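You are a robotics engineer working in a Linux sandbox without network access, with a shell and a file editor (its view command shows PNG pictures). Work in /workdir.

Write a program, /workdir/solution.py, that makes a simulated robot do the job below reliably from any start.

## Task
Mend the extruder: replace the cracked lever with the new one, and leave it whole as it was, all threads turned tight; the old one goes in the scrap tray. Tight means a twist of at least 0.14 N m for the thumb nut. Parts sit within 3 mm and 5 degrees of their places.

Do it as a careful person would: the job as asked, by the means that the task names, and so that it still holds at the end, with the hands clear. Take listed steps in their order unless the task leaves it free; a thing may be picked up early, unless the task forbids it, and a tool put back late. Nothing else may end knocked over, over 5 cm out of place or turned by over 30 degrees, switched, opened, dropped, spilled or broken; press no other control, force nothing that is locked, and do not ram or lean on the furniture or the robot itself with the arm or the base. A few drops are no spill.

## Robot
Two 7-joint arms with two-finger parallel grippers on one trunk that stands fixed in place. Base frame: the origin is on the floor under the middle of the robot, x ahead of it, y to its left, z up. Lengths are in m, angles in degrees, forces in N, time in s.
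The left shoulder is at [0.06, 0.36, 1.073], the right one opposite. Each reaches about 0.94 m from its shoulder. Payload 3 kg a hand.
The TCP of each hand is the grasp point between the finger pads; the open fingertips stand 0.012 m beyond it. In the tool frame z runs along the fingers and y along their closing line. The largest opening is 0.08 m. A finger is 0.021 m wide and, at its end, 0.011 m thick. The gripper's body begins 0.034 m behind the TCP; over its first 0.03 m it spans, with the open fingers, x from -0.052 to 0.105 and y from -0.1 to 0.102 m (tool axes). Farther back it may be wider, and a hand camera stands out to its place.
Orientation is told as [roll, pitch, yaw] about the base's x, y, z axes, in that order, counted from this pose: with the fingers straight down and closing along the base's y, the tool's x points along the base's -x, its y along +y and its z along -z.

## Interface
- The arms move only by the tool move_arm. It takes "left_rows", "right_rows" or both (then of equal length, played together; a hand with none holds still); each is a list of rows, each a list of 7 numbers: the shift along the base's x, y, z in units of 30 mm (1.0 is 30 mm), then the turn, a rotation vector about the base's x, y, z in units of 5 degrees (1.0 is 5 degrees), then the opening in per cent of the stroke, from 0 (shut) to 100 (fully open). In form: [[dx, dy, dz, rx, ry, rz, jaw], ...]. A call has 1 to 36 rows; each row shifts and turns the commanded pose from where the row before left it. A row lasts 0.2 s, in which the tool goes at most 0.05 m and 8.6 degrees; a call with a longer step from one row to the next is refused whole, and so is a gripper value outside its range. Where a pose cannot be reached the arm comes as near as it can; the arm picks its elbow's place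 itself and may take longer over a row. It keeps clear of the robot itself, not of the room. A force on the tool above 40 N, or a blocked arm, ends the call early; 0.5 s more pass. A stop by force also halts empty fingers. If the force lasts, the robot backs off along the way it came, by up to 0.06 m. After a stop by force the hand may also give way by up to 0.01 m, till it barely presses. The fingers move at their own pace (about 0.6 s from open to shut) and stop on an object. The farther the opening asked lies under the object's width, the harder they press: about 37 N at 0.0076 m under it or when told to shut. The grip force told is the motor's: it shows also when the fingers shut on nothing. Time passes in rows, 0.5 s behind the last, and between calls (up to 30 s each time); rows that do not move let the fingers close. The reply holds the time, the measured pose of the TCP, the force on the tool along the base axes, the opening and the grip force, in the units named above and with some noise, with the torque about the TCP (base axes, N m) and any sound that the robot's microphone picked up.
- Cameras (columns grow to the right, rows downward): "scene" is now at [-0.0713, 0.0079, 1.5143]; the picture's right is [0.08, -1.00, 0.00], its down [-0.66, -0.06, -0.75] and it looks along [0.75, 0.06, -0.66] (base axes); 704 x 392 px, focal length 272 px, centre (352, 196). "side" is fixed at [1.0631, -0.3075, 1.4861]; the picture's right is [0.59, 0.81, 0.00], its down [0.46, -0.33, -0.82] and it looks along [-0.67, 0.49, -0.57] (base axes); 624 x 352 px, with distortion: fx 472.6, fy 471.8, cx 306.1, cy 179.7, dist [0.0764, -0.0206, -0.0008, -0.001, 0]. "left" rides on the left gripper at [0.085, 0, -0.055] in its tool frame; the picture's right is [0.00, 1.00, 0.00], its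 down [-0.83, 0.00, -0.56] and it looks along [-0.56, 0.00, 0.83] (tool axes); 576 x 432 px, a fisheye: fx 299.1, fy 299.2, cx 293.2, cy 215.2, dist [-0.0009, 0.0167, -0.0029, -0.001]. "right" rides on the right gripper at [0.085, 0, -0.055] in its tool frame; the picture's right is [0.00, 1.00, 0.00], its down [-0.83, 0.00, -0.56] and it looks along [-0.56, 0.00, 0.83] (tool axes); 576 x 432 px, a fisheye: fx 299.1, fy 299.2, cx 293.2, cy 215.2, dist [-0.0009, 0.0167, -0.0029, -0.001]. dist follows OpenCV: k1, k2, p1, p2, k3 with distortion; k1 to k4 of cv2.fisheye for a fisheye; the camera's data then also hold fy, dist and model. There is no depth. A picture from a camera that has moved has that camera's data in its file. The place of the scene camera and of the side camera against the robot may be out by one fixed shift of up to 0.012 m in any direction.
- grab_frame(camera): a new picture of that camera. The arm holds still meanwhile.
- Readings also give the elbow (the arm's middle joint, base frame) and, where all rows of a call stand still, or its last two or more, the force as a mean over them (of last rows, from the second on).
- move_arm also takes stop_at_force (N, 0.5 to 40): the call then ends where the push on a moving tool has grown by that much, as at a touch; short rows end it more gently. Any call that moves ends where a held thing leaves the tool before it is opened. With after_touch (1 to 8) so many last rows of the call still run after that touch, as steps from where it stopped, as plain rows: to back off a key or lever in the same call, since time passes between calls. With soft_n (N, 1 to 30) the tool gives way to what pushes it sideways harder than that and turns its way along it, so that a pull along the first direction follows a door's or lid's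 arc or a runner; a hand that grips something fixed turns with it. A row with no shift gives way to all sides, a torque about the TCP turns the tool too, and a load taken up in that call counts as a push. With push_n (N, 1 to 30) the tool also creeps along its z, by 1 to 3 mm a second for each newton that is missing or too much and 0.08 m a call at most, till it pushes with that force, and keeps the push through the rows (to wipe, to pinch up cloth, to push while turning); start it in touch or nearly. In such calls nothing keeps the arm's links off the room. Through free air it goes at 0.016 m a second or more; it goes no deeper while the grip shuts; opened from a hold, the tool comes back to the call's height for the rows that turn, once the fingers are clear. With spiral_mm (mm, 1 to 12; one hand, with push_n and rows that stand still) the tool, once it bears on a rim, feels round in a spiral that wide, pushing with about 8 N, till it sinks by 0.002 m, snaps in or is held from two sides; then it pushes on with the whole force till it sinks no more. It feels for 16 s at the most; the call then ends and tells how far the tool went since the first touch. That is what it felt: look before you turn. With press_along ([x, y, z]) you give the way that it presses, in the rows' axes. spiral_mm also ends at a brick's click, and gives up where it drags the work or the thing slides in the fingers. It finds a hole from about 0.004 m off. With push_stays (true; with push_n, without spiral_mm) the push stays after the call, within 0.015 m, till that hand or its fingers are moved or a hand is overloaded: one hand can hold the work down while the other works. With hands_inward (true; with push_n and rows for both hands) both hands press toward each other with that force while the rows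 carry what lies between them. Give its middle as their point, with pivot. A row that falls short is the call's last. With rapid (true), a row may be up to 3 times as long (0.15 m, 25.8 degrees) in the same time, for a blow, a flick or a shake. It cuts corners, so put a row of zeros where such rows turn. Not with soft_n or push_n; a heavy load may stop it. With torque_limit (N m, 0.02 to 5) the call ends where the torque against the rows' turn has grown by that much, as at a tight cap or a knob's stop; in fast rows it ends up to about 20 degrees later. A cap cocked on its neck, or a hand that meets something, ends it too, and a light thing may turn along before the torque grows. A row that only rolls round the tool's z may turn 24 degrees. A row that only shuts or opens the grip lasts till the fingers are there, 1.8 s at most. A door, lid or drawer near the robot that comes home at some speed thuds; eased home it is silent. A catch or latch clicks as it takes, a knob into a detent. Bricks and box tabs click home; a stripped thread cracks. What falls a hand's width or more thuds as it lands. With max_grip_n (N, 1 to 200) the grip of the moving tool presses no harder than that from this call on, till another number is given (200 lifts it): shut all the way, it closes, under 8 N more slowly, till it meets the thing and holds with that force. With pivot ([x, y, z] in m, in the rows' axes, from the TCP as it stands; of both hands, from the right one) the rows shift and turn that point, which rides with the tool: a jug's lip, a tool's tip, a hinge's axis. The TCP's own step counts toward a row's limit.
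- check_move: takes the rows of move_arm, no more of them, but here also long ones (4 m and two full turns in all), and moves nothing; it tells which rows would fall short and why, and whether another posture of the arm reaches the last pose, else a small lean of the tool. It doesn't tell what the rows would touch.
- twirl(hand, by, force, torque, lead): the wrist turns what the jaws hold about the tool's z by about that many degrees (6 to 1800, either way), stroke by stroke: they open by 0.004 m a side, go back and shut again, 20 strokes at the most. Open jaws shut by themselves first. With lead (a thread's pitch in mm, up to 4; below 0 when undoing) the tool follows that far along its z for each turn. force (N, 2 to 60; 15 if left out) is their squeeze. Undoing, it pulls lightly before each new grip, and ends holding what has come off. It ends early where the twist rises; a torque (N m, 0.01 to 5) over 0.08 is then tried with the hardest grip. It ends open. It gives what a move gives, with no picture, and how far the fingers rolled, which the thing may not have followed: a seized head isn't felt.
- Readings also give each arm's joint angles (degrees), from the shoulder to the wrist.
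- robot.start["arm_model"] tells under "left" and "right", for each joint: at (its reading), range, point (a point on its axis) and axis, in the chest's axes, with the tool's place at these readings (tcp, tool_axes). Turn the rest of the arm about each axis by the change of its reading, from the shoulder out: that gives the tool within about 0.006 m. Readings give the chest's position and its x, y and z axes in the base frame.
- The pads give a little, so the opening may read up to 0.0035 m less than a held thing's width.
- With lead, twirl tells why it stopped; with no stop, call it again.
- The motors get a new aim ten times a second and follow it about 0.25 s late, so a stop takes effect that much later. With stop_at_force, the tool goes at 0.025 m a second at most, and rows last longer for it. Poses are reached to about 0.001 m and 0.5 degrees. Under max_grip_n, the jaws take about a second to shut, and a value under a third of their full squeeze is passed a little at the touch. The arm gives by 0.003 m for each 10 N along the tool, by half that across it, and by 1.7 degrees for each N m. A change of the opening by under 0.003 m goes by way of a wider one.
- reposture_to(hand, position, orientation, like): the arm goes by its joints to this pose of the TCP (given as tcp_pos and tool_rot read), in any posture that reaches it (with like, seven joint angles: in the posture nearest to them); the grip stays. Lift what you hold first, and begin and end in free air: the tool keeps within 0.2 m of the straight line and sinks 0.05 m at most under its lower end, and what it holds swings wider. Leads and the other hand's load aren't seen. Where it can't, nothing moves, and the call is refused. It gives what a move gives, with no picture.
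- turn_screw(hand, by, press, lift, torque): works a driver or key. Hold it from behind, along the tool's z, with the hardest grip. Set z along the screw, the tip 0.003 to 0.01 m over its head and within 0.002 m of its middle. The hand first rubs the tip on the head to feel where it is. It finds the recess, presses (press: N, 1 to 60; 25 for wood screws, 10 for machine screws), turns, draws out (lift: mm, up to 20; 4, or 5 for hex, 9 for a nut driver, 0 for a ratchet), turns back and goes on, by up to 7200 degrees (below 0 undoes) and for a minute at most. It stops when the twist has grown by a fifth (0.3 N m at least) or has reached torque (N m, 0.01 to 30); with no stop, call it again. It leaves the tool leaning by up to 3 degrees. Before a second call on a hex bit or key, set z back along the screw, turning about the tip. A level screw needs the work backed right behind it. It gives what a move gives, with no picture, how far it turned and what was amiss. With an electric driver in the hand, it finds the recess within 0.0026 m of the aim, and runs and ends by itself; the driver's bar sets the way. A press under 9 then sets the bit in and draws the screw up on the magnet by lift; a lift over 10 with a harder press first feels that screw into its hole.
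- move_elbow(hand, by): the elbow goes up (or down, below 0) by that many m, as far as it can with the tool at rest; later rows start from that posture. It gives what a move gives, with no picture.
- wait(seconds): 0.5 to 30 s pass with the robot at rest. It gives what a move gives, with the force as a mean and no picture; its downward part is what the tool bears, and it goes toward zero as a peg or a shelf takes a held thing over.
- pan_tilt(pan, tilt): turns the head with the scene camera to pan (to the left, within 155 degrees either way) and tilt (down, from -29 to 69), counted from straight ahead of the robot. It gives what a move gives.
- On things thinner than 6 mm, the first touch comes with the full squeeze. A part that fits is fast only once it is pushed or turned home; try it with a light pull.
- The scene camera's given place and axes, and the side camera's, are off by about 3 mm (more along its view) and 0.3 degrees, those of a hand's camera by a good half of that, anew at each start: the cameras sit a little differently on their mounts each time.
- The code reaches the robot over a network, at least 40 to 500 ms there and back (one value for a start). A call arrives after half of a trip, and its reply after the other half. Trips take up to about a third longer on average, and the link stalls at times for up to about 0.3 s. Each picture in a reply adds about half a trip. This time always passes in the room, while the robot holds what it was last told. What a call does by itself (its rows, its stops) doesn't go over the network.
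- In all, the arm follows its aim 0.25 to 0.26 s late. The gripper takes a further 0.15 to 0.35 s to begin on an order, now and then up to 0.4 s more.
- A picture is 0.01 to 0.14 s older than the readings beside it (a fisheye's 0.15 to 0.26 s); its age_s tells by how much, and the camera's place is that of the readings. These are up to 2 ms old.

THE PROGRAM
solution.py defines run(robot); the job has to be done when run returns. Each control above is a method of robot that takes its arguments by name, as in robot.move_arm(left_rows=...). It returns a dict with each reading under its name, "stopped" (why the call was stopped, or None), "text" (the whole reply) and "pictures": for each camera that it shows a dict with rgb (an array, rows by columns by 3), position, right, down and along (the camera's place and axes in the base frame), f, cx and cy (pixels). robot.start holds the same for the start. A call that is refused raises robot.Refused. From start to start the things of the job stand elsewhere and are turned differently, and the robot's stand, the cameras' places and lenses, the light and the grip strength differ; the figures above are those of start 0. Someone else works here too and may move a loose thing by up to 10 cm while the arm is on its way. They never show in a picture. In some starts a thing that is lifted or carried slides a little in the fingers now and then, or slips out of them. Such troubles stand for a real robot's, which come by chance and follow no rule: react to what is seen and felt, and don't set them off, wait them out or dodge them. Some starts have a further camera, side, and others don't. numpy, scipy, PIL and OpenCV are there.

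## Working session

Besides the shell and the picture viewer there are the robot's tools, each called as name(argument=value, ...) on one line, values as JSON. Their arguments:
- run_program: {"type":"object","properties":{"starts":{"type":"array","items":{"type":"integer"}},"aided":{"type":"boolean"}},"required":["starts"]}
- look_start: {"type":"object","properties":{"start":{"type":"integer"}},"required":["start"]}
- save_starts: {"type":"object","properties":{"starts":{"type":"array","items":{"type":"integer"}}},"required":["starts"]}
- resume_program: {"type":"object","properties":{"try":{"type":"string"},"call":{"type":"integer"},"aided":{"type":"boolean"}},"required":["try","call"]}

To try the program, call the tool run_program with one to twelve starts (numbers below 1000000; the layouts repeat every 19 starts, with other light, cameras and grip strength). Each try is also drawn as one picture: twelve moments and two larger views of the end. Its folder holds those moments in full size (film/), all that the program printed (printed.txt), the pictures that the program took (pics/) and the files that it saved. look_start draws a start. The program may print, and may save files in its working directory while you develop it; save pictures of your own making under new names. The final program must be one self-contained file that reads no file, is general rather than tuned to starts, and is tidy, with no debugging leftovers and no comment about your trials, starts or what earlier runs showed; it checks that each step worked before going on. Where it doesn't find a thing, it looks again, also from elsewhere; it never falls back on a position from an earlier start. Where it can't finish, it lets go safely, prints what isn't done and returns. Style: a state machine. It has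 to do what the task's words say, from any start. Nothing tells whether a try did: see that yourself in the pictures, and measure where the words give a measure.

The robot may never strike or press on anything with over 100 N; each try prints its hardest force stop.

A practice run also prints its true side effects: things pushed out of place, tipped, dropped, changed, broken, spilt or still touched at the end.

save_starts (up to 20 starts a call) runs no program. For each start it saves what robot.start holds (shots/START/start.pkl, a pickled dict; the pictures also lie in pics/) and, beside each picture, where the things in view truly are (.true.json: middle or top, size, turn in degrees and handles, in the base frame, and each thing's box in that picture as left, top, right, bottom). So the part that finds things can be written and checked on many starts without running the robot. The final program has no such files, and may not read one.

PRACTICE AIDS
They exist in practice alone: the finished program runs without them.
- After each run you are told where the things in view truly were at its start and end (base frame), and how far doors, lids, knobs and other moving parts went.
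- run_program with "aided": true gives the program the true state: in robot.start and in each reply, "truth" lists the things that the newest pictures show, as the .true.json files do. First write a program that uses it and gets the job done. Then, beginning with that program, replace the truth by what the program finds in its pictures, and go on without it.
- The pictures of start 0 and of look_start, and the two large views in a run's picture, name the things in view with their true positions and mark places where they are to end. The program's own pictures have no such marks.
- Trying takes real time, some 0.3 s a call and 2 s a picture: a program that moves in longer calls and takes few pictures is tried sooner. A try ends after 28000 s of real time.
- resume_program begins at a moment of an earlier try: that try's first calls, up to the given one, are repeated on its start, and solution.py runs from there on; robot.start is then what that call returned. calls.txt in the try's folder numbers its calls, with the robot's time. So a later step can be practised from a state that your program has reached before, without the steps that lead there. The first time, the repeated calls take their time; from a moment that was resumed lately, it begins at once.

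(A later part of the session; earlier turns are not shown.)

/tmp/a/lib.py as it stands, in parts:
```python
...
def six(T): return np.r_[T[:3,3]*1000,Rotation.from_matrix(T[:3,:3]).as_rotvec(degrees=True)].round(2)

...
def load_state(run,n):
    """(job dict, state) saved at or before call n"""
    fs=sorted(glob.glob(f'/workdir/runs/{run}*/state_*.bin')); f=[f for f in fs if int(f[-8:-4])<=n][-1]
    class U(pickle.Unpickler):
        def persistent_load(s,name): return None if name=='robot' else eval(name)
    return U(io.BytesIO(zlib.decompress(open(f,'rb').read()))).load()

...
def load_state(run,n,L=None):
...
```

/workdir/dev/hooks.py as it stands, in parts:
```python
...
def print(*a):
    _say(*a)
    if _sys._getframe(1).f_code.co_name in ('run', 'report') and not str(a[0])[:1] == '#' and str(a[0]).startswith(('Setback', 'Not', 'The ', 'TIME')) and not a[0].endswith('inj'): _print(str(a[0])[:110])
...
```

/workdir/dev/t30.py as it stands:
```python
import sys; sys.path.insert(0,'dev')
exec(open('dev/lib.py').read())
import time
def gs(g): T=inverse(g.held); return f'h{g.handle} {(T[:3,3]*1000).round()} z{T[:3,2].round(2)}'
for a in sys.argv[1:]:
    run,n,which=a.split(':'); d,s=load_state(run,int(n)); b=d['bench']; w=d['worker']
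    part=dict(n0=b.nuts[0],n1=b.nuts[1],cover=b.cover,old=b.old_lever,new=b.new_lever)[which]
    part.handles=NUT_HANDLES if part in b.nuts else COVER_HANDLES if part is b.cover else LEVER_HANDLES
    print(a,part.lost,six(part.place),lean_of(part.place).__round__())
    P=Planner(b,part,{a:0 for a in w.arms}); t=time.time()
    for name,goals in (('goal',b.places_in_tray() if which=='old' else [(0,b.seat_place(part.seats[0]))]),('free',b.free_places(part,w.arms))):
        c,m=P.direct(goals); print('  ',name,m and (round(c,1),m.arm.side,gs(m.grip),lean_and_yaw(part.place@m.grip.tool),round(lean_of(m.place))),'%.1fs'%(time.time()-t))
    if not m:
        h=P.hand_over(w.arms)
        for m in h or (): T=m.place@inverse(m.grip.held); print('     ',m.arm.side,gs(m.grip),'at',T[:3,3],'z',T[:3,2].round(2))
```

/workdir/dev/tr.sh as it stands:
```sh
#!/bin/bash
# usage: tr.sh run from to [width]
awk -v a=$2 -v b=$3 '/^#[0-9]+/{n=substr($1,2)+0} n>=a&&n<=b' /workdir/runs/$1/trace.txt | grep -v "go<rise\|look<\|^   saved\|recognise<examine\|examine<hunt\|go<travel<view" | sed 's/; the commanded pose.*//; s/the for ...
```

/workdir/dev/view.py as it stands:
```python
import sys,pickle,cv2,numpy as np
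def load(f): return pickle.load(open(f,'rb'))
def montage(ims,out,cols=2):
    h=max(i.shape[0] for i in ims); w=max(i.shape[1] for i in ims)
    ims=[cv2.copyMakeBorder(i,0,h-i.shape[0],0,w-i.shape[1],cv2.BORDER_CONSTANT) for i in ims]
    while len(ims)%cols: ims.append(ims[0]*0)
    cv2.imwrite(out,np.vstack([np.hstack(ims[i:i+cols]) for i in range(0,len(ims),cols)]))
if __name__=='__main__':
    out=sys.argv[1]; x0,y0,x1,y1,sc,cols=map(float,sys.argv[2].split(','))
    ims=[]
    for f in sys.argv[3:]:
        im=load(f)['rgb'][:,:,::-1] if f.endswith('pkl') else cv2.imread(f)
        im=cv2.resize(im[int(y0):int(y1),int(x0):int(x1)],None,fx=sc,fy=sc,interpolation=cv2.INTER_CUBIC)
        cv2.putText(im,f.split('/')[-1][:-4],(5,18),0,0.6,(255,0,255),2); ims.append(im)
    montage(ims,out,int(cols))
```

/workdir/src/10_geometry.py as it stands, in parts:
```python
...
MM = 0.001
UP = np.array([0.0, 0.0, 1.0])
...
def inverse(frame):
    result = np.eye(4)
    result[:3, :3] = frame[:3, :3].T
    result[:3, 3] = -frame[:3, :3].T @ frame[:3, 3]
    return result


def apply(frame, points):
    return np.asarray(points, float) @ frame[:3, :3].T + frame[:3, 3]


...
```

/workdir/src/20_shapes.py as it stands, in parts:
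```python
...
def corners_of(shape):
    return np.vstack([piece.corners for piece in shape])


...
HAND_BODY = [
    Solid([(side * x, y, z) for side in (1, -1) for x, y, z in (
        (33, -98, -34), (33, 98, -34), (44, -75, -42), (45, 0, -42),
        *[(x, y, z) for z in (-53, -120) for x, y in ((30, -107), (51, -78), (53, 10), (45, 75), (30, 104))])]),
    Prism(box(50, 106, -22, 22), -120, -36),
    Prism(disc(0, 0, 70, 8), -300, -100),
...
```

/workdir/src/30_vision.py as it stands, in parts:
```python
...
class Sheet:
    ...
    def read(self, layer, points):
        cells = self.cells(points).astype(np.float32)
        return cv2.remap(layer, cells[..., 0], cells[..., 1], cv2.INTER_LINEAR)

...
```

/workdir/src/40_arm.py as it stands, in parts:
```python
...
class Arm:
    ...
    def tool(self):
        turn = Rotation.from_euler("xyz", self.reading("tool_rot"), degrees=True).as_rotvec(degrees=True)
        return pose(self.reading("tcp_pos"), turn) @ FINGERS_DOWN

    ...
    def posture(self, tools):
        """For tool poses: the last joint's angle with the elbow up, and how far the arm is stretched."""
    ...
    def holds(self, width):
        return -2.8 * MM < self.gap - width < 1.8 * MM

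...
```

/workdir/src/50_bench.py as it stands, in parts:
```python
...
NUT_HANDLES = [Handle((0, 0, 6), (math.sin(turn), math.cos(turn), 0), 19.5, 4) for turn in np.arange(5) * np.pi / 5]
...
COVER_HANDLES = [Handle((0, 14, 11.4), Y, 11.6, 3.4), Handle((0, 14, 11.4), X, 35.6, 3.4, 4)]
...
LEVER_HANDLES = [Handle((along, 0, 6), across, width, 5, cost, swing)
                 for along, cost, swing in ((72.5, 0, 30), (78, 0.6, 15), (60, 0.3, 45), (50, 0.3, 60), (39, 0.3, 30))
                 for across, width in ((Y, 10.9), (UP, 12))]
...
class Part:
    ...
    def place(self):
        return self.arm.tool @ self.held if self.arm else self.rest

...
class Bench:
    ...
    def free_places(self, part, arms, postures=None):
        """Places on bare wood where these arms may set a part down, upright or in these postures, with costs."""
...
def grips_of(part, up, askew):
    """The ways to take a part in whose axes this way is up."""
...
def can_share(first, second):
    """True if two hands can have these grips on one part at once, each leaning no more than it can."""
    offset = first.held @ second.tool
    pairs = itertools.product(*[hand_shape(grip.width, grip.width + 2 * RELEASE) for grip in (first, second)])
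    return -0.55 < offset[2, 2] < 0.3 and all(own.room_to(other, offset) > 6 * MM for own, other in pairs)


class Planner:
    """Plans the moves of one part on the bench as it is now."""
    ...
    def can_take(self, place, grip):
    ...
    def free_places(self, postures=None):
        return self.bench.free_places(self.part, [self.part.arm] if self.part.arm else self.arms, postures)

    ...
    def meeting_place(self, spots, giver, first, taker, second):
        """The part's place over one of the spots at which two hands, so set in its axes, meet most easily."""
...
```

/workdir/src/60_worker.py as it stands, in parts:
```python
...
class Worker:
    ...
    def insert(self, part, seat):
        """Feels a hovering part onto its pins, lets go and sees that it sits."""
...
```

```bash
cd /workdir; grep -H "left the\|leaves\|slipped\|left.*tool" runs/01[5-9]*/trace.txt runs/02[0137]*/trace.txt | grep ":#" | cut -c6-260 | sed 's/| \[.*STOP//' | head -40
```

```text
017_start33/trace.txt:#4 322.4 L shift<run<<module> n6 d[ 0.  0. -6.] r0  stopped in row 2 (left hand): the force on the tool changed by as much as was asked; the 
017_start33/trace.txt:#20 355.5 L shift<run<<module> n6 d[ 0.  0. -6.] r0  stopped in row 4 (left hand): the force on the tool changed by as much as was asked; the 
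017_start33/trace.txt:#28 376.3 L shift<run<<module> n6 d[ 0.  0. -6.] r0  stopped in row 6 (left hand): the force on the tool changed by as much as was asked; the c
017_start33/trace.txt:#36 390.2 L shift<run<<module> n6 d[ 0.  0. -6.] r0  stopped in row 4 (left hand): the force on the tool changed by as much as was asked; the
017_start33/trace.txt:#44 401.2 L shift<run<<module> n6 d[ 0.  0. -6.] r0  stopped in row 3 (left hand): the force on the tool changed by as much as was asked; the c
018_start38/trace.txt:#42 87.3 L shift<is_held_back<unscrew n6 d[0. 0. 8.] r0  stopped in row 3 (left hand): the force on the tool changed by as much as was asked; the 
018_start38/trace.txt:#62 128.2 L shift<is_held_back<unscrew n6 d[0. 0. 8.] r0  stopped in row 2 (left hand): the force on the tool changed by as much as was asked; th
018_start38/trace.txt:#74 158.0 L shift<sink<put n7 d[ 0.    0.   -7.63] r0  stopped in row 7 (left hand): the force on the tool changed by as much as was asked;
018_start38/trace.txt:#88 183.6 L shift<is_held_back<unscrew n6 d[0. 0. 8.] r0  stopped in row 3 (left hand): the force on the tool changed by as much as was asked; th
018_start38/trace.txt:#101 211.3 L shift<is_held_back<unscrew n6 d[0. 0. 8.] r0  stopped in row 3 (left hand): the force on the tool changed by as much as was asked;
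018_start39/trace.txt:#41 84.2 L shift<is_held_back<unscrew n6 d[0. 0. 8.] r0  stopped in row 3 (left hand): the force on the tool changed by as much as was asked; 
018_start39/trace.txt:#62 123.4 L shift<is_held_back<unscrew n6 d[0. 0. 8.] r0  stopped in row 3 (left hand): the force on the tool changed by as much as was asked; t
018_start39/trace.txt:#74 151.0 L shift<sink<put n6 d[ 0.    0.   -6.19] r0  stopped in row 6 (left hand): the force on the tool changed by as much as was asked; th
018_start39/trace.txt:#109 212.9 L shift<is_held_back<unscrew n6 d[0. 0. 8.] r0  stopped in row 3 (left hand): the force on the tool changed by as much as was asked;
018_start39/trace.txt:#206 389.3 L put<carry_out<set_aside n6 d[  0.42   0.02 -20.47] r0  stopped in row 6 (left hand): the force on the tool changed by as much as w
018_start39/trace.txt:#207 390.5 L shift<sink<put n7 d[ 0.    0.   -7.27] r0  stopped in row 2 (left hand): the force on the tool changed by as much as was asked; th
018_start39/trace.txt:#210 393.9 L shift<sink<put n5 d[ 0.    0.   -5.08] r0  stopped in row 3 (left hand): the force on the tool changed by as much as was asked; th
018_start39/trace.txt:#229 427.3 L shift<sink<put n6 d[ 0.    0.   -6.72] r0  stopped in row 5 (left hand): the force on the tool changed by as much as was asked; 
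019_start41/trace.txt:#57 101.9 L shift<is_held_back<unscrew n6 d[0. 0. 8.] r0  stopped in row 3 (left hand): the force on the tool changed by as much as was asked; th
019_start41/trace.txt:#64 113.9 L shift<is_held_back<unscrew n6 d[0. 0. 8.] r0  stopped in row 3 (left hand): the force on the tool changed by as much as was asked; t
019_start41/trace.txt:#76 139.1 L shift<sink<put n6 d[ 0.    0.   -6.72] r0  stopped in row 6 (left hand): the force on the tool changed by as much as was asked; th
019_start41/trace.txt:#103 182.0 L shift<is_held_back<unscrew n6 d[0. 0. 8.] r0  stopped in row 3 (left hand): the force on the tool changed by as much as was asked;
019_start41/trace.txt:#129 231.9 L shift<sink<put n6 d[ 0.    0.   -6.41] r0  stopped in row 6 (left hand): the force on the tool changed by as much as was asked;
019_start41/trace.txt:#174 311.6 L shift<sink<put n7 d[ 0.    0.   -7.83] r0  stopped in row 7 (left hand): the force on the tool changed by as much as was asked;
019_start41/trace.txt:#192 337.1 L shift<sink<insert n16 d[  0.   0. -19.] r0  stopped in row 6 (left hand): the force on the tool changed by as much as was asked; th
019_start41/trace.txt:#193 338.3 L shift<sink<insert n13 d[  0.    0.  -14.7] r0  stopped in row 3 (left hand): the force on the tool changed by as much as was aske
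019_start43/trace.txt:#36 70.7 L shift<is_held_back<unscrew n6 d[0. 0. 8.] r0  stopped in row 3 (left hand): the force on the tool changed by as much as was asked; t
019_start43/trace.txt:#42 82.3 L shift<is_held_back<unscrew n6 d[0. 0. 8.] r0  stopped in row 3 (left hand): the force on the tool changed by as much as was asked; th
019_start43/trace.txt:#48 94.0 L shift<is_held_back<unscrew n6 d[0. 0. 8.] r0  stopped in row 4 (left hand): the force on the tool changed by as much as was asked;
019_start43/trace.txt:#91 179.3 L shift<is_held_back<unscrew n6 d[0. 0. 8.] r0  stopped in row 3 (left hand): the force on the tool changed by as much as was asked;
019_start43/trace.txt:#105 204.1 L shift<is_held_back<unscrew n6 d[0. 0. 8.] r0  stopped in row 3 (left hand): the force on the tool changed by as much as was aske
019_start43/trace.txt:#124 248.0 L shift<sink<put n7 d[ 0.    0.   -7.29] r0  stopped in row 7 (left hand): the force on the tool changed by as much as was asked; 
019_start45/trace.txt:#56 104.2 L shift<is_held_back<unscrew n6 d[0. 0. 8.] r0  stopped in row 3 (left hand): the force on the tool changed by as much as was asked; th
019_start45/trace.txt:#74 141.4 L shift<sink<put n6 d[ 0.    0.   -6.46] r0  stopped in row 6 (left hand): the force on the tool changed by as much as was asked; the
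019_start45/trace.txt:#87 162.5 L shift<is_held_back<unscrew n6 d[0. 0. 8.] r0  stopped in row 2 (left hand): the force on the tool changed by as much as was asked; t
019_start45/trace.txt:#158 296.5 L shift<sink<put n6 d[ 0.    0.   -6.51] r0  stopped in row 6 (left hand): the force on the tool changed by as much as was asked; the
019_start46/trace.txt:#35 70.0 L shift<is_held_back<unscrew n6 d[0. 0. 8.] r0  stopped in row 2 (left hand): the force on the tool changed by as much as was asked; th
019_start46/trace.txt:#66 126.3 L roll<stroke<unscrew n14 d[ 0. -0.  0.] r254  stopped in row 10 (left hand): the force on the tool passed its limit at 40 N (the read
019_start46/trace.txt:#163 313.2 L shift<sink<put n6 d[ 0.   0.  -6.8] r0  stopped in row 6 (left hand): the force on the tool changed by as much as was asked; the
019_start46/trace.txt:#180 343.4 L shift<sink<put n6 d[ 0.    0.   -6.28] r0  stopped in row 6 (left hand): the force on the tool changed by as much as was asked; t
```

```bash
cd /workdir; dev/tr.sh 028_start68 198 222 210 | grep -v "fit fitted\|fit recog" | grep -v "^   fit check_hold" ; grep -n "^#20[5-9]\|^#21[0-2]" runs/028_start68/trace.txt | grep "limit" | cut -c1-250; awk '/^#212/,/^#213/' runs/028_start68/trace.txt | cut -c1-200
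```

```text
#199 438.4 L go<travel<take n10 d[-202.19 -247.71 -0.67] r-75 | [ 571.7 -36.6 1024.5] [-0.1, 0.2, -135.3] F[0.2, -0.4, -0.9] T0.03 g21.6/0 j7 -90
#200 440.2 L go<travel<take n2 d[ -2.69 1.69 -29.57] r0 | [567.8 -35.6 995.8] [0.0, 0.1, -135.1] F[-0.3, 0.2, -0.3] T0.01 g21.6/0 j7 -90
#203 443.4 L go<take n6 d[ 1.15 0.88 -28.9 ] r-0 | [568.2 -33.9 965.3] [0.0, -0.4, -135.1] F[0.3, -0.1, -0.3] T0.0 g21.6/0 j7 -89
#204 444.4 L shift<align<take n2 d[ 0.75 -1.02 0. ] r0 | [569.7 -34.8 965.6] [0.0, -0.4, -135.1] F[0.8, 0.7, 0.3] T0.01 g21.6/0 j7 -89
#205 445.4 L shift<align<take n2 d[-0.75 -0.12 0. ] r0 | [569.7 -34.8 965.6] [0.0, -0.4, -135.1] F[1.1, -0.8, -0.3] T0.03 g21.6/0 j7 -89
#206 446.4 L shift<set_fingers<take n1 d[0. 0. 0.] r0 | [569.7 -34.8 965.6] [0.0, -0.4, -135.1] F[0.09, -0.23, -0.2] T-0.04 g10.0/40 j7 -89
#207 448.4 L shift<take n7 d[ 0. 0. 20.] r0 | [569.8 -34.6 985.7] [0.0, -0.4, -135.1] F[0.4, 0.7, -0.1] T-0.04 g9.9/40 j7 -90
 plan direct cracked lever 0.0s cost 0.1 left grip [71.88 0. 11.61] lean [0. 0. 0.] yaw 0 -> uv [122.81 11.15 9.6 ] 38
#208 450.6 L carry<hover<scrap_old_lever n14 d[-55.26 -80.95 -35.48] r38 | [533.4 -68.7 981.9] [0.1, 0.7, -134.5] F[-3.4, -1.2, 0.3] T0.06 g9.9/40 j7 -84 STOP stopped in row 6 (left hand): the force on the tool
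 TRUE cracked lever ((0.567, -0.034, 0.968), -137.0, 2)
Setback (put the cracked lever in the scrap tray): stopped in row 6 (left hand): the force on the tool passed its limit at 45 N (the readings are from after the stop)
Recover
#209 452.4 L shift<is_held_back<recover n6 d[0. 0. 8.] r0 | [539.1 -62.1 992.2] [0.1, 0.8, -134.5] F[0.0, -0.1, -1.2] T0.06 g9.6/40 j7 -85
Put the cracked lever in the scrap tray
 plan direct cracked lever 0.0s cost 0.1 left grip [71.88 0. 11.61] lean [0. 0. 0.] yaw 0 -> uv [122.81 11.15 9.6 ] 38
#210 455.7 L carry<hover<scrap_old_lever n12 d[-24.56 -53.45 -41.98] r38 | [ 514.5 -116.2 950.7] [0.1, -0.1, -97.1] F[-0.1, -0.2, -0.6] T-0.02 g9.6/40 j7 -43
 TRUE cracked lever ((0.519, -0.068, 0.936), -98.0, 3)
 fit check_hold<hover<scrap_old_lever yellow q 0.14 e -1.8 at [516.74 -82.65 945.01] yaw -97.4 lean 0.1 moved [-0.33 0.02 0.03 -0.01 0.02 0.34]
 fit check_hold<hover<scrap_old_lever yellow q 0.24 e -1.2 at [516.99 -83.47 938.8 ] yaw -98.2 lean 4.8 moved [-0.55 -0.05 3.46 -0.02 -4.74 1.06]
 fit check_hold<hover<scrap_old_lever yellow q 0.27 e -1.1 at [516.75 -85.13 938.39] yaw -98.2 lean 2.2 moved [ -2.57 -0.09 5.38 0. -12.14 1.05]
 fit check_hold<hover<scrap_old_lever yellow q 0.25 e -1.2 at [517.15 -82.49 938.99] yaw -98.2 lean 8.1 moved [ 0.97 0. 1.41 -0.09 2.04 1.03]
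 fit check_hold<hover<scrap_old_lever yellow q 0.06 e -2.1 at [515.58 -83.61 955.64] yaw -96.1 lean 22.3 moved [-0.99 -0.25 2.67 -0.19 -2.62 -0.88]
 fit check_hold<hover<scrap_old_lever yellow q 0.20 e -1.4 at [516.49 -85.69 937.4 ] yaw -97.5 lean 18.6 moved [ 0.14 0.13 -2.78 -0.08 6.54 0.39]
 fit check_hold<hover<scrap_old_lever yellow q 0.11 e -1.7 at [515.73 -89.16 969.72] yaw -97.3 lean 45.3 moved [-0.88 -0.08 1.06 0.15 0.39 0.2 ]
 fit check_hold<hover<scrap_old_lever yellow q 0.13 e -1.8 at [514.48 -94.12 928.87] yaw -96.0 lean 38.8 moved [-1.01 -0.1 -3.69 0.42 6.35 -0.87]
#213 461.7 L put<scrap_old_lever<g n8 d[ 0.04 0.64 -29.99] r0 | [ 515.2 -115.5 924.1] [0.1, 0.2, -96.7] F[-0.2, -0.2, 1.3] T0.0 g9.6/40 j7 -42 STOP stopped in row 8 (left hand): FORCE
 TRUE cracked lever ((0.519, -0.067, 0.919), -97.0, 12)
#214 462.9 L shift<sink<put n9 d[ 0. 0. -10.67] r0 | [ 515.2 -115.5 924.1] [0.1, 0.1, -96.6] F[-0.2, 0.3, 0.7] T0.02 g9.6/40 j7 -42 STOP stopped in row 3 (left hand): FORCE
 fit check_hold<put<scrap_old_lever yellow q 0.15 e -1.7 at [517.54 -80.5 918.59] yaw -96.9 lean 0.2 moved [ 1.21 0.27 -0.01 -0. 0.05 0.28]
 fit check_hold<put<scrap_old_lever yellow q 0.25 e -1.2 at [517.72 -80.16 919.22] yaw -97.3 lean 6.1 moved [1.16 0.14 2.89 0.02 5.99 0.75]
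 fit check_hold<put<scrap_old_lever yellow q 0.25 e -1.2 at [517.47 -82.18 918.28] yaw -97.3 lean 8.0 moved [-0.92 0.12 4.96 0.05 -2.11 0.74]
 fit check_hold<put<scrap_old_lever yellow q 0.21 e -1.4 at [517.82 -79.05 920.2 ] yaw -97.3 lean 2.7 moved [ 2.45 0.13 -0.09 -0.03 12.64 0.73]
 fit check_hold<put<scrap_old_lever yellow q 0.05 e -2.2 at [516.11 -83.59 930.81] yaw -95.8 lean 23.8 moved [-1.36 -0.17 1.79 -0.15 -1.29 -0.71]
 fit check_hold<put<scrap_old_lever yellow q 0.12 e -1.9 at [517.39 -82.77 920.59] yaw -97.4 lean 7.1 moved [-0.1 0.1 -6.25 -0.13 17.78 0.77]
 fit check_hold<put<scrap_old_lever yellow q 0.19 e -1.4 at [516.27 -86.28 945.54] yaw -96.5 lean 44.7 moved [ 1.19 -0.09 -1.65 0.01 -0.4 -0.05]
 fit check_hold<put<scrap_old_lever yellow q 0.01 e -2.4 at [515.6 -90.49 901.84] yaw -96.2 lean 39.6 moved [ 2.43 -0.17 -3.59 0.15 5.32 -0.34]
#217 466.9 L shift<sink<put n9 d[ 0. 0. -10.54] r0 | [ 515.2 -115.6 924.1] [0.1, 0.1, -96.6] F[0.2, 0.0, -0.2] T-0.01 g9.6/40 j7 -42 STOP stopped in row 3 (left hand): FORCE
Setback (put the cracked lever in the scrap tray): the cracked lever does not come to rest there
Recover
#218 468.7 L shift<is_held_back<recover n6 d[0. 0. 8.] r0 | [ 514.9 -115.8 931.2] [0.1, 0.1, -96.6] F[-0.1, 0.5, -0.2] T-0.03 g9.6/40 j7 -42
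Put the cracked lever in the scrap tray
 plan direct cracked lever 0.0s cost 0.1 left grip [71.88 0. 11.61] lean [0. 0. 0.] yaw 0 -> uv [122.66 11.16 10.15] 38
DROP cracked lever uv [123. 11. 37.]
#219 470.1 L carry<hover<scrap_old_lever n4 d[-0.36 0.34 19.51] r-0 | [ 515.1 -115.2 951.6] [0.2, 0.1, -97.2] F[-0.9, 0.1, -0.4] T-0.01 g11.6/0 j7 -43
#220 471.3 L shift<carry<hover n1 d[0. 0. 0.] r0 | [ 515. -115.3 951.5] [0.2, 0.1, -97.2] F[0.25, 0.05, -0.25] T0.01 g0.0/30 j7 -43
Setback (put the cracked lever in the scrap tray): inj
Recover
#221 472.7 L shift<set_fingers<recover n1 d[0. 0. 0.] r0 | [ 515. -115.3 951.5] [0.2, 0.1, -97.2] F[-0.07, 0.19, 0.1] T-0.02 g6.2/0 j7 -43
Put the cracked lever in the scrap tray
365:#208 450.6 L carry<hover<scrap_old_lever n14 d[-55.26 -80.95 -35.48] r38 | [533.4 -68.7 981.9] [0.1, 0.7, -134.5] F[-3.4, -1.2, 0.3] T0.06 g9.9/40 j3 28 j7 -84 STOP stopped in row 6 (left hand): the force on the tool passed its limit at 45 N (the
#212  L look<check_hold<hover
      TRUE cracked lever ((0.519, -0.068, 0.936), -98.0, 3)
   fit check_hold<hover<scrap_old_lever yellow q 0.14 e -1.8 at [516.74 -82.65 945.01] yaw -97.4 lean 0.1 moved [-0.33  0.02  0.03 -0.01  0.02  0.34]
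   fit check_hold<hover<scrap_old_lever yellow q 0.24 e -1.2 at [516.99 -83.47 938.8 ] yaw -98.2 lean 4.8 moved [-0.55 -0.05  3.46 -0.02 -4.74  1.06]
   fit check_hold<hover<scrap_old_lever yellow q 0.27 e -1.1 at [516.75 -85.13 938.39] yaw -98.2 lean 2.2 moved [ -2.57  -0.09   5.38   0.   -12.14   1.05]
   fit check_hold<hover<scrap_old_lever yellow q 0.25 e -1.2 at [517.15 -82.49 938.99] yaw -98.2 lean 8.1 moved [ 0.97  0.    1.41 -0.09  2.04  1.03]
   fit check_hold<hover<scrap_old_lever yellow q 0.06 e -2.1 at [515.58 -83.61 955.64] yaw -96.1 lean 22.3 moved [-0.99 -0.25  2.67 -0.19 -2.62 -0.88]
   fit check_hold<hover<scrap_old_lever yellow q 0.20 e -1.4 at [516.49 -85.69 937.4 ] yaw -97.5 lean 18.6 moved [ 0.14  0.13 -2.78 -0.08  6.54  0.39]
   fit check_hold<hover<scrap_old_lever yellow q 0.11 e -1.7 at [515.73 -89.16 969.72] yaw -97.3 lean 45.3 moved [-0.88 -0.08  1.06  0.15  0.39  0.2 ]
   fit check_hold<hover<scrap_old_lever yellow q 0.13 e -1.8 at [514.48 -94.12 928.87] yaw -96.0 lean 38.8 moved [-1.01 -0.1  -3.69  0.42  6.35 -0.87]
   fit recognise<sight<scrap_old_lever red q 0.91 e 0.7 at [518.44 -83.84 910.49] yaw 83.0 lean 0.2 moved [ 0.11  0.09  0.54  0.1   0.02 -0.19]
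#213 461.7 L put<scrap_old_lever<g n8 d[  0.04   0.64 -29.99] r0 | [ 515.2 -115.5  924.1] [0.1, 0.2, -96.7] F[-0.2, -0.2, 1.3] T0.0 g9.6/40 j3 21 j7 -42 STOP stopped in row 8 (left hand): the force on
```

```bash
cd /workdir; grep -H "^#.*STOP" runs/01[5-9]*/trace.txt runs/02[0137]*/trace.txt | grep -v "changed by as much\|torque\|passed its limit" | cut -c6-330 | sed 's/| \[.*STOP//' | cut -c1-200 | head -30
```

```text
017_start33/trace.txt:#7 329.7 L run<<module><_run_code n1 d[0. 0. 0.] r0  stopped in row 1 (left hand): it sank and bears again, or is held from two sides; the commanded pose is now th
017_start33/trace.txt:#15 350.0 L run<<module><_run_code n1 d[0. 0. 0.] r0  stopped in row 1 (left hand): it sank and bears again, or is held from two sides; the commanded pose is now th
017_start33/trace.txt:#23 370.3 L run<<module><_run_code n1 d[0. 0. 0.] r0  stopped in row 1 (left hand): it sank and bears again, or is held from two sides; the commanded pose is now th
017_start33/trace.txt:#31 384.8 L run<<module><_run_code n1 d[0. 0. 0.] r0  stopped in row 1 (left hand): it sank and bears again, or is held from two sides; the commanded pose is now th
017_start33/trace.txt:#39 396.0 L run<<module><_run_code n1 d[0. 0. 0.] r0  stopped in row 1 (left hand): it sank and bears again, or is held from two sides; the commanded pose is now th
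017_start33/trace.txt:#47 407.5 L run<<module><_run_code n1 d[0. 0. 0.] r0  stopped in row 1 (left hand): it sank and bears again, or is held from two sides; the commanded pose is now th
018_start40/trace.txt:#247 451.2 R feel_round<insert<fit n1 d[0. 0. 0.] r0  stopped in row 1 (right hand): it sank and bears again, or is held from two sides; the commanded pose is now t
019_start44/trace.txt:#212 377.2 R feel_round<insert<fit n1 d[0. 0. 0.] r0  stopped in row 1 (right hand): it sank and bears again, or is held from two sides; the commanded pose is now t
020_start50/trace.txt:#190 359.8 R feel_round<insert<fit n1 d[0. 0. 0.] r0  stopped in row 1 (right hand): it sank and bears again, or is held from two sides; the commanded pose is now t
020_start51/trace.txt:#200 413.6 L carry<hover<fit n30 d[ -74.71 -138.41   70.54] r135  stopped in row 26 (left hand): the held thing left the tool; the commanded pose is now the measured one
020_start51/trace.txt:#238 484.9 L feel_round<insert<fit n1 d[0. 0. 0.] r0  stopped in row 1 (left hand): it sank and bears again, or is held from two sides; the commanded pose is now th
020_start53/trace.txt:#194 339.7 L feel_round<insert<fit n1 d[0. 0. 0.] r0  stopped in row 1 (left hand): it sank and bears again, or is held from two sides; the commanded pose is now th
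020_start53/trace.txt:#217 383.1 L feel_round<insert<fit n1 d[0. 0. 0.] r0  stopped in row 1 (left hand): it sank and bears again, or is held from two sides; the commanded pose is now th
020_start54/trace.txt:#182 344.0 L feel_round<insert<fit n1 d[0. 0. 0.] r0  stopped in row 1 (left hand): it sank and bears again, or is held from two sides; the commanded pose is now th
020_start54/trace.txt:#207 397.0 L feel_round<insert<fit n1 d[0. 0. 0.] r0  stopped in row 1 (left hand): it sank and bears again, or is held from two sides; the commanded pose is now th
020_start57/trace.txt:#284 539.2 L carry<hover<fit_nuts n14 d[91.26 21.81 73.09] r38  stopped in row 7 (left hand): the held thing left the tool; the commanded pose is now the measured one
020_start59/trace.txt:#252 420.4 L feel_round<insert<fit n1 d[0. 0. 0.] r0  stopped in row 1 (left hand): it sank and bears again, or is held from two sides; the commanded pose is now th
020_start60/trace.txt:#179 321.9 L feel_round<insert<fit n1 d[0. 0. 0.] r0  stopped in row 1 (left hand): it sank and bears again, or is held from two sides; the commanded pose is now th
020_start62/trace.txt:#232 413.5 L feel_round<insert<fit n1 d[0. 0. 0.] r0  stopped in row 1 (left hand): it sank and bears again, or is held from two sides; the commanded pose is now th
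021_start41/trace.txt:#317 590.9 R feel_round<insert<fit n1 d[0. 0. 0.] r0  stopped in row 1 (right hand): it sank and bears again, or is held from two sides; the commanded pose is now t
021_start47/trace.txt:#334 676.8 L feel_round<insert<fit n1 d[0. 0. 0.] r0  stopped in row 1 (left hand): it sank and bears again, or is held from two sides; the commanded pose is now th
021_start49/trace.txt:#67 128.7 L carry<hover<carry_out n31 d[ 72.63 113.21 -59.62] r-153  stopped in row 10 (left hand): the held thing left the tool; the commanded pose is now the measured one
021_start49/trace.txt:#322 640.8 L feel_round<insert<fit n1 d[0. 0. 0.] r0  stopped in row 1 (left hand): it sank and bears again, or is held from two sides; the commanded pose is now th
027_start74/trace.txt:#185 312.8 R carry<hover<fit n25 d[ 75.66 -84.07  59.21] r121  stopped in row 12 (right hand): the held thing left the tool; the commanded pose is now the measured one
027_start74/trace.txt:#224 386.9 R feel_round<insert<fit n1 d[0. 0. 0.] r0  stopped in row 1 (right hand): it sank and bears again, or is held from two sides; the commanded pose is now t
027_start75/trace.txt:#181 318.0 L feel_round<insert<fit n1 d[0. 0. 0.] r0  stopped in row 1 (left hand): it sank and bears again, or is held from two sides; the commanded pose is now th
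027_start80/trace.txt:#211 372.7 R feel_round<insert<fit n1 d[0. 0. 0.] r0  stopped in row 1 (right hand): it sank and bears again, or is held from two sides; the commanded pose is now t
027_start81/trace.txt:#227 453.9 L feel_round<insert<fit n1 d[0. 0. 0.] r0  stopped in row 1 (left hand): it sank and bears again, or is held from two sides; the commanded pose is now th
027_start84/trace.txt:#70 132.2 L carry<hover<carry_out n30 d[ 42.73  80.7  -59.61] r-160  stopped in row 30 (left hand): the held thing left the tool; the commanded pose is now the measured one
027_start86/trace.txt:#196 365.8 L feel_round<insert<fit n1 d[0. 0. 0.] r0  stopped in row 1 (left hand): it sank and bears again, or is held from two sides; the commanded pose is now th
```

```bash
cd /workdir; cat runs/028_start46/printed.txt | cut -c1-150 | head -50; python3 dev/t30.py 028_start46:345:cover 028_start46:400:cover 028_start46:600:cover
```

```text
DROP #153 cracked lever uv [25. 47. 82.]
  found #174 uv [24. 56.  9.] lean 90 
  found #199 uv [ 4. 62.  9.] lean 90 
  found #224 uv [-25.  69.   4.] lean 88 
  found #249 uv [-50.  78.   4.] lean 101 
  found #272 uv [-80.  84.   8.] lean 92 
DROP #323 cover uv [-17.  -2.  96.]
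  found #342 uv [-127.   62.    6.] lean 163 
  found #365 uv [-153.   56.    6.] lean 163 
  found #389 uv [-161.   56.    6.] lean 163 
  found #412 uv [-169.   56.    6.] lean 163 
  found #435 uv [-178.   57.    6.] lean 163 
  found #458 uv [-189.   55.    6.] lean 163 
  found #481 uv [-197.   56.    6.] lean 163 
  found #504 uv [-216.   40.    6.] lean 163 
  found #527 uv [-236.   21.    6.] lean 163 
  found #550 uv [-218.   43.    6.] lean 163 
  found #573 uv [-236.   26.    6.] lean 163 
  found #596 uv [-218.   46.    6.] lean 163 
  found #619 uv [-238.   28.    6.] lean 163 
  found #642 uv [-218.   50.    6.] lean 163 
  found #665 uv [-236.   35.    6.] lean 163 
  found #688 uv [-217.   56.    6.] lean 163 
  found #711 uv [-237.   36.    6.] lean 163 
  found #734 uv [-246.    8.    6.] lean 163 
  found #757 uv [-227.   29.    6.] lean 163 
  found #780 uv [-239.   20.    6.] lean 163 
  found #803 uv [-220.   41.    6.] lean 163 
  found #826 uv [-239.   24.    6.] lean 163 
  found #849 uv [-220.   45.    6.] lean 163 
  found #872 uv [-240.   27.    6.] lean 163 
  found #895 uv [-221.   48.    6.] lean 163 
  found #918 uv [-240.   30.    6.] lean 163 
TIME CAP
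028_start46:345:cover False [800.95 131.4  913.98 157.97 -43.45  -6.37] 163
   goal None 0.7s
   free None 1.1s
028_start46:400:cover True [835.66 186.11 914.01 157.86 -43.73  -6.47] 163
   goal None 0.7s
   free None 1.2s
028_start46:600:cover False [854.09 207.43 914.04 157.47 -45.46  -6.77] 163
   goal None 0.8s
   free None 1.1s
```

View /workdir/runs/028_start46/film.png

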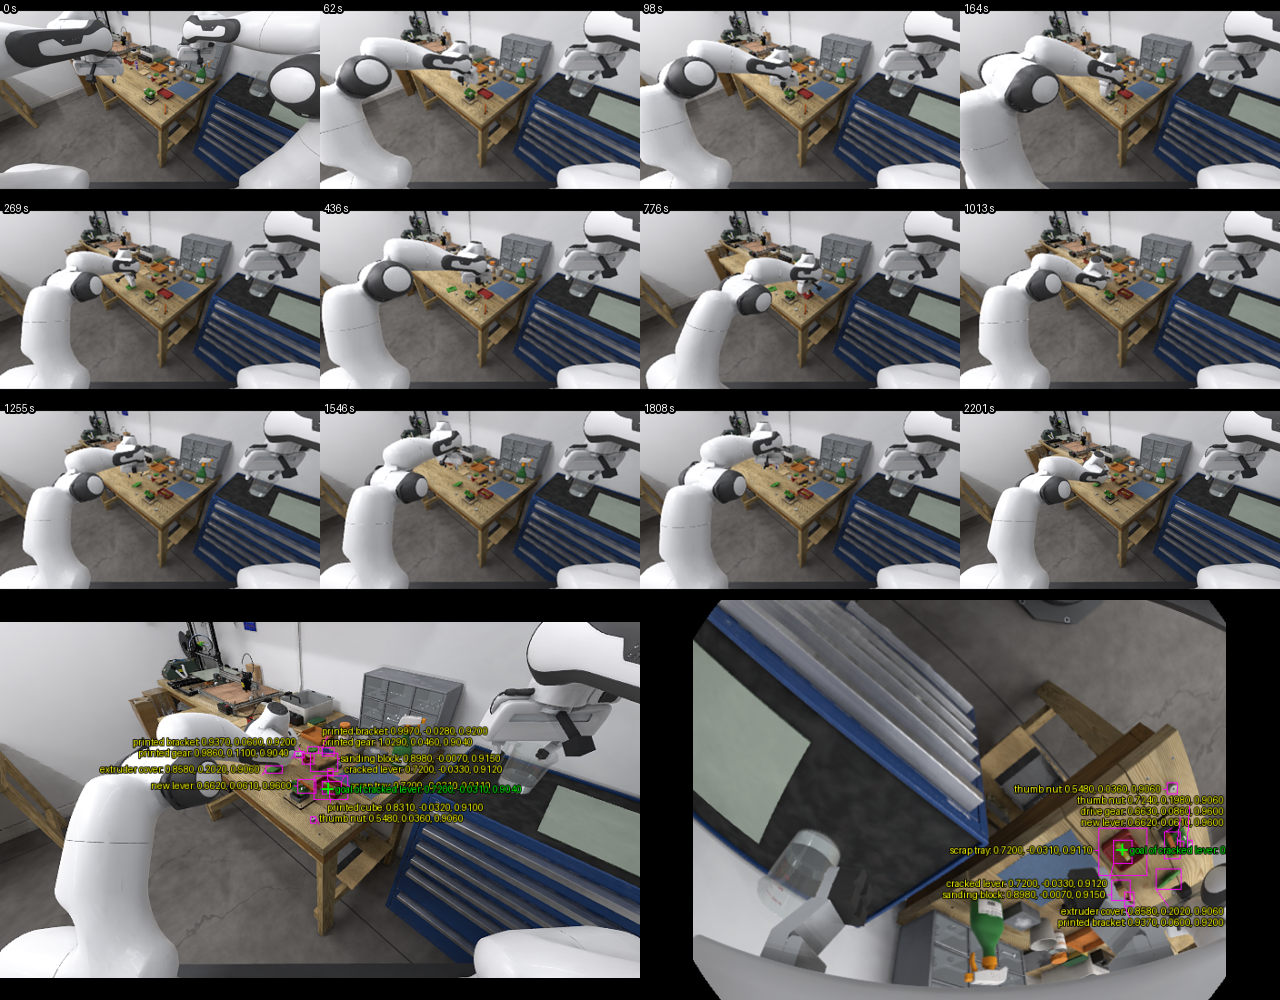

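```bash
cd /workdir; cat > dev/t31.py <<'E'
import sys; sys.path.insert(0,'dev')
exec(open('dev/lib.py').read())
def gs(g): T=inverse(g.held); return f'h{g.handle} {(T[:3,3]*1000).round()} z{T[:3,2].round(2)}'
run,n,which=sys.argv[1].split(':'); d,s=load_state(run,int(n)); b=d['bench']; w=d['worker']
part=dict(n0=b.nuts[0],n1=b.nuts[1],cover=b.cover,old=b.old_lever,new=b.new_lever)[which]
part.handles=NUT_HANDLES if part in b.nuts else COVER_HANDLES if part is b.cover else LEVER_HANDLES
P=Planner(b,part,{a:0 for a in w.arms})
print([a.shoulder for a in w.arms], six(b.extruder), six(part.place))
G=grips_of(part, tuple(part.place[2,:3].round(2)), True); print(len(G),'grips')
H=P.holds(None); print(len(H),'holds')
ok=[h for h in H if P.can_take(part.place,h[2])]; print(len(ok),'can take')
seconds = [grip for grip in sorted(grips_of(part, tuple(UP), False), key=lambda grip: grip.cost) if abs(grip.tool[2, 1]) < 0.1 and apply(grip.tool, corners_of(HAND_BODY))[:, 2].min() > 6 * MM]
spots = np.array([place[:3, 3] for _, place in b.free_places(part, w.arms)[::40]]); print(len(spots), spots.min(0), spots.max(0))
for c,a,g in ok[:40]:
    sh=[x for x in seconds if can_share(g,x)]
    t=[x for x in w.arms if x is not a][0]
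    print(round(c,1),a.side,gs(g),len(sh),[P.meeting_place(spots,a,inverse(g.held),t,x.tool) is not None for x in sh][:10])
print('all grips that can share:')
for g in G:
    sh=[x for x in seconds if can_share(g,x)]
    if sh: print(gs(g),len(sh),[(a.side,a.posture(part.place@g.tool)) for a in w.arms][0],P.can_take(part.place,g))
E
python3 dev/t31.py 028_start46:345:cover
```

```text
[array([0.06 , 0.36 , 1.073]), array([ 0.06 , -0.36 ,  1.073])] [ 665.98   83.61  900.27   -0.     -0.   -134.96] [800.95 131.4  913.98 157.97 -43.45  -6.37]
120 grips
51 holds
11 can take
17 [0.789 0.069 0.9  ] [0.917 0.309 0.9  ]
9.2 left h3 [0. 1. 1.] z[ 0.   -0.29  0.96] 0 []
10.0 left h7 [22.  1. -0.] z[ 0.14 -0.28  0.95] 0 []
10.1 left h7 [22.  1. -1.] z[ 0.26 -0.28  0.93] 0 []
10.2 left h3 [-0.  1. -0.] z[ 0.14 -0.28  0.95] 0 []
10.5 left h3 [0. 1. 1.] z[ 0.   -0.29  0.96] 0 []
11.4 left h7 [22.  1. -0.] z[ 0.14 -0.28  0.95] 0 []
11.4 left h7 [22.  1.  1.] z[ 0.   -0.29  0.96] 0 []
11.6 left h7 [22.  1. -1.] z[ 0.26 -0.28  0.93] 0 []
12.2 left h7 [22.  1. -2.] z[ 0.37 -0.26  0.89] 1 [False]
12.7 left h7 [22.  1.  1.] z[ 0.   -0.29  0.96] 0 []
12.9 left h7 [22.  2. -2.] z[ 0.5  -0.25  0.83] 0 []
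all grips that can share:
h2 [ -0.   0. -11.] z[0.37 0.   0.93] 2 ('left', (np.float64(-206.92254317049566), np.float64(0.63422310744096))) False
h2 [  0.   0. -11.] z[-0.37  0.    0.93] 2 ('left', (np.float64(-199.99581119552317), np.float64(0.78973662236663))) False
h2 [ -0.   0. -12.] z[0.5  0.   0.87] 4 ('left', (np.float64(-209.9506379554856), np.float64(0.6126147493193764))) False
h2 [  0.   0. -12.] z[-0.5   0.    0.87] 4 ('left', (np.float64(-199.961812872824), np.float64(0.8191437007636292))) False
h2 [ -0.   0. -12.] z[0.62 0.   0.79] 8 ('left', (np.float64(-213.95112225721732), np.float64(0.5948188316375145))) False
h2 [  0.   0. -11.] z[-0.37  0.    0.93] 2 ('left', (np.float64(-19.995811195523174), np.float64(0.78973662236663))) False
h2 [ -0.   0. -11.] z[0.37 0.   0.93] 2 ('left', (np.float64(-26.922543170495658), np.float64(0.63422310744096))) False
h2 [  0.   0. -12.] z[-0.5   0.    0.87] 4 ('left', (np.float64(-19.96181287282397), np.float64(0.8191437007636292))) False
h2 [ -0.   0. -12.] z[0.5  0.   0.87] 4 ('left', (np.float64(-29.950637955485547), np.float64(0.6126147493193764))) False
h2 [  0.   0. -12.] z[-0.62  0.    0.79] 8 ('left', (np.float64(-20.29608290773433), np.float64(0.8473884147860339))) False
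h4 [-22.   0. -11.] z[0.37 0.   0.93] 3 ('left', (np.float64(-207.52827332581916), np.float64(0.6134773688149877))) False
h4 [-22.   0. -11.] z[-0.37  0.    0.93] 3 ('left', (np.float64(-200.3942211962102), np.float64(0.7687726672405182))) False
h4 [-22.   0. -12.] z[0.5  0.   0.87] 6 ('left', (np.float64(-210.61608941462418), np.float64(0.5918555923766369))) False
h4 [-22.   0. -12.] z[-0.5   0.    0.87] 6 ('left', (np.float64(-200.3467939378122), np.float64(0.7980876620400901))) False
h4 [-22.   0. -12.] z[0.62 0.   0.79] 12 ('left', (np.float64(-214.67480728555574), np.float64(0.5740347963690791))) False
h4 [-22.   0. -11.] z[-0.37  0.    0.93] 3 ('left', (np.float64(-20.394221196210196), np.float64(0.7687726672405182))) False
h4 [-22.   0. -11.] z[0.37 0.   0.93] 3 ('left', (np.float64(-27.528273325819157), np.float64(0.6134773688149877))) False
h4 [-22.   0. -12.] z[-0.5   0.    0.87] 6 ('left', (np.float64(-20.346793937812237), np.float64(0.7980876620400901))) False
h4 [-22.   0. -12.] z[0.5  0.   0.87] 6 ('left', (np.float64(-30.616089414624213), np.float64(0.5918555923766369))) False
h4 [-22.   0. -12.] z[-0.62  0.    0.79] 12 ('left', (np.float64(-20.674838031049433), np.float64(0.8262301574444321))) False
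h5 [-22.   1.  -2.] z[-0.37 -0.26  0.89] 1 ('left', (np.float64(-192.18138225169218), np.float64(0.7506554163628242))) True
h5 [-22.   2.  -3.] z[ 0.62 -0.23  0.76] 2 ('left', (np.float64(-206.83409384493348), np.float64(0.5622676457179536))) False
h5 [-22.   1.  -2.] z[-0.37 -0.26  0.89] 1 ('left', (np.float64(-12.181382251692213), np.float64(0.7506554163628242))) True
h6 [ 22.   0. -11.] z[0.37 0.   0.93] 3 ('left', (np.float64(-206.34872618212728), np.float64(0.6550428534882611))) False
h6 [ 22.   0. -11.] z[-0.37  0.    0.93] 3 ('left', (np.float64(-199.6166385443923), np.float64(0.8107505929654525))) False
h6 [ 22.   0. -12.] z[0.5  0.   0.87] 6 ('left', (np.float64(-209.319831100771), np.float64(0.6334485707385794))) False
h6 [ 22.   0. -12.] z[-0.5   0.    0.87] 6 ('left', (np.float64(-199.5949869828105), np.float64(0.840243481019189))) False
h6 [ 22.   0. -12.] z[0.62 0.   0.79] 12 ('left', (np.float64(-213.2638373175772), np.float64(0.6156764155443032))) False
h6 [ 22.   0. -11.] z[-0.37  0.    0.93] 3 ('left', (np.float64(-19.616638544392288), np.float64(0.8107505929654525))) False
h6 [ 22.   0. -11.] z[0.37 0.   0.93] 3 ('left', (np.float64(-26.34872618212725), np.float64(0.6550428534882611))) False
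h6 [ 22.   0. -12.] z[-0.5   0.    0.87] 6 ('left', (np.float64(-19.594986982810497), np.float64(0.840243481019189))) False
h6 [ 22.   0. -12.] z[0.5  0.   0.87] 6 ('left', (np.float64(-29.31983110077107), np.float64(0.6334485707385794))) False
h6 [ 22.   0. -12.] z[-0.62  0.    0.79] 12 ('left', (np.float64(-19.934772558105664), np.float64(0.8685840744844373))) False
h7 [22.  1. -2.] z[ 0.37 -0.26  0.89] 1 ('left', (np.float64(-197.8189969941041), np.float64(0.6396147843815128))) True
h7 [22.  1. -2.] z[ 0.37 -0.26  0.89] 1 ('left', (np.float64(-17.81899699410411), np.float64(0.6396147843815128))) False
h7 [22.  2. -3.] z[-0.62 -0.23  0.76] 2 ('left', (np.float64(-11.668219901605227), np.float64(0.8534026020232994))) True
```

```bash
cd /workdir; cat dev/t26.py; echo ------; cat dev/t27.py; echo -----; cat dev/t8.py; cat dev/ed.py
```

```text
# offline plans for badly fallen parts
import sys; sys.argv=sys.argv[:1]
exec(open('dev/t8.py').read().split("if __name__")[0])
def gs(g): T=inverse(g.held); return f'{(T[:3,3]*1000).round()} z{T[:3,2].round(2)} x{T[:3,0].round(1)}'
def case(i,which,c,yaw,roll,others=()):
    b,arms=setup(i); part=dict(nut=b.nuts[0],cover=b.cover,old=b.old_lever,new=b.new_lever)[which]
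    for q in (*b.nuts,b.cover,b.old_lever): q.lose()
    part.lies_at(flat(*c,yaw)@pose(turn=(roll,0,0))@flat(*-part.middle))
    P=Planner(b,part,{a:0 for a in arms}); t=time.time(); print(i,which,roll)
    goals=b.places_in_tray() if which=='old' else b.free_places(part,arms)
    cost,m=P.direct(goals); print('  direct',m and (round(cost,1),m.arm.side,gs(m.grip),lean_of(m.place).__round__()),'%.1fs'%(time.time()-t)); t=time.time()
    if m: return
    h=P.hand_over(arms); print('  hand over %.1fs'%(time.time()-t)); t=time.time()
    for m in h or (): T=m.place@inverse(m.grip.held); print('     ',m.arm.side,gs(m.grip),'at',T[:3,3],'z',T[:3,2].round(2),np.round(m.arm.posture(T),2))
    if not h:
        d=P.drag(); print('  drag %.1fs'%(time.time()-t),d and (d[0].side,d[1][:3,3],lean_and_yaw(d[1]),d[2]))
case(3,'cover',(.741,.109,.9057),-22,163.4); case(6,'cover',(.681,-.105,.9125),-147,170); case(10,'cover',(.725,-.02,.919),-133,212); case(9,'cover',(.802,.029,.9057),-133,163.4)
case(8,'nut',(.524,.015,.9094),93,90); case(7,'old',(.584,.059,.9127),174,-90); case(9,'new',(.67,.111,.9095),-22,-90); case(9,'new',(.60,.12,.906),70,180)
case(8,'nut',(.524,.015,.906),93,180); case(9,'nut',(.681,.182,.906),1,180); case(9,'nut',(.681,.182,.910),31,-90); case(6,'nut',(.656,.064,.906),1,180)
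------
# replays the hunts of runs with saved states
import sys,time; sys.path.insert(0,'dev')
exec(open('dev/lib.py').read())
def hunts(run):
    out=[]; cur=None; last=0
    for l in open(glob.glob(f'runs/{run}*')[0]+'/trace.txt'):
        m=re.match(r'\s+saved at call (\d+)',l)
        if m: last=int(m.group(1)); cur=None
        m=re.match(r'#(\d+)  [LR] look<view<view_by_any',l)
        if m:
            if cur is None: cur=(last,[]); out.append(cur)
            cur[1].append(int(m.group(1)))
    return [h for h in out if len(h[1])>=5]
def tell(part,pl): return f'{(apply(pl,part.middle)*1000).round(1)} yaw {yaw_of(pl):.0f} lean {lean_of(pl):.1f}'
if __name__=='__main__':
  for run in sys.argv[1:]:
    L=Log(run)
    for n,fr in hunts(run):
        d,state=load_state(run,n); b=d['bench']; lost=[p for p in b.parts if p.lost]
        if not lost: continue
        part=lost[0]; P=[L.pic(k) for k in fr[:3]]; t=time.time()
        for p in P: p.arm.woods=[]
        S=b.suspects(part,P,np.r_[part.centre[:2],b.level]); print(run,n,part.name,len(fr),'frames; suspects',len(S),S and tell(part,S[0]),'%.0fs'%(time.time()-t))
        if S:
            pt=apply(S[0],part.middle); near=[s for s in S if np.linalg.norm(apply(s,part.middle)-pt)<.02]
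            close=[L.pic(k) for k in fr[3:5]]; w=d['worker']; t=time.time()
            if w.examine(part,close,near): print('      ->',tell(part,part.place),part.seat or '','q %.2f'%fit(close,part.shape,part.place,b.scene(part),(.1,)*6,reaches=(2,)).quality,'%.0fs'%(time.time()-t))
            else: print('      -> no')
-----
exec(open('dev/lib.py').read())
import time
from lay import things
class R: pass
def setup(i):
    s=pickle.load(open(f'shots/{i}/start.pkl','rb')); r=R(); r.start=s; T={t['name']:t for t in things(i)}
    c=T['extruder cover']['centre']; b=Bench(flat(c[0],c[1],0.9,-135))
    t=T['new lever']; b.new_lever.lies_at(flat(*t['centre'][:2],0.9,t['yaw'])@lying(NEW_LEVER,0))
    t=T.get('scrap tray',{'centre':[0.617,-0.061],'yaw':-132}); b.tray.lies_at(flat(*t['centre'][:2],0.9,t['yaw']))
    rows,cols=np.indices(b.seen.shape); uv=apply(inverse(b.extruder),b.map.point(cols,rows))
    b.seen[:]=1; b.showed["wood"][:]=(uv[...,1]>-0.11)&(uv[...,1]<0.17)&(uv[...,0]<0.2)
    return b,[Arm(r,'left'),Arm(r,'right')]
def show(b,c,m):
    if m is None: return 'NONE'
    t=inverse(m.grip.held) if m.grip.tool is None else m.grip.tool; l,y=lean_and_yaw(t); return f'{c:.1f} {m.arm.side} at {(t[:3,3]*1000).round(0)} lean {l.round(0)} yaw {y:.0f} -> {(apply(inverse(b.extruder),m.place[:3,3])*1000).round(0)[:2]} {wrap(yaw_of(m.place)+135):.0f}'
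if __name__=='__main__':
  for i in (map(int,sys.argv[1:]) if sys.argv[1:] else range(19)):
    b,arms=setup(i); t=time.time(); print('start',i)
    A={a:0 for a in arms}
    for p in (*b.nuts,b.cover):
        seat=b.seat_place(p.seat); goals=[(0,seat@flat(0,0,0,y)) for y in range(0,360,36 if p.period==36 else 360)]
        if p.period==36:
            p.arm=min(arms,key=lambda a:a.posture(seat@FINGERS_DOWN)[1]); p.held=inverse(flat(0,0,0.014)@FINGERS_DOWN); p.width=0.0195
        c,m=Planner(b,p,A).stopover(goals if p.period!=36 else [(0,raised(g,0.02)) for _,g in goals]); print('   ',p.name,show(b,c,m),f'{time.time()-t:.1f}s')
        if m: p.lies_at(m.place)
    for p,goals in ((b.old_lever,b.places_in_tray()),(b.new_lever,[(0,b.seat_place(LEVER_SEAT))])):
        P=Planner(b,p,A); c,m=P.direct(goals); print('   ',p.name,show(b,c,m),f'{time.time()-t:.1f}s')
        if c>4: c2,m2=P.stopover(goals); print('      via',show(b,c2,m2),f'{time.time()-t:.1f}s')
        p.lies_at(goals[0][1])
def sub(f,a,b,n=1):
    import glob
    f=f if '/' in f else glob.glob(f'/workdir/src/{f}*')[0]
    s=open(f).read(); assert s.count(a)>=1,(f,a); assert n==0 or s.count(a)==1,('many',f,a); open(f,'w').write(s.replace(a,b))
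def between(f,a,b,new):
    import glob
    f=f if '/' in f else glob.glob(f'/workdir/src/{f}*')[0]
    s=open(f).read(); i=s.index(a); j=s.index(b,i) if b else len(s); open(f,'w').write(s[:i]+new+s[j:])
```

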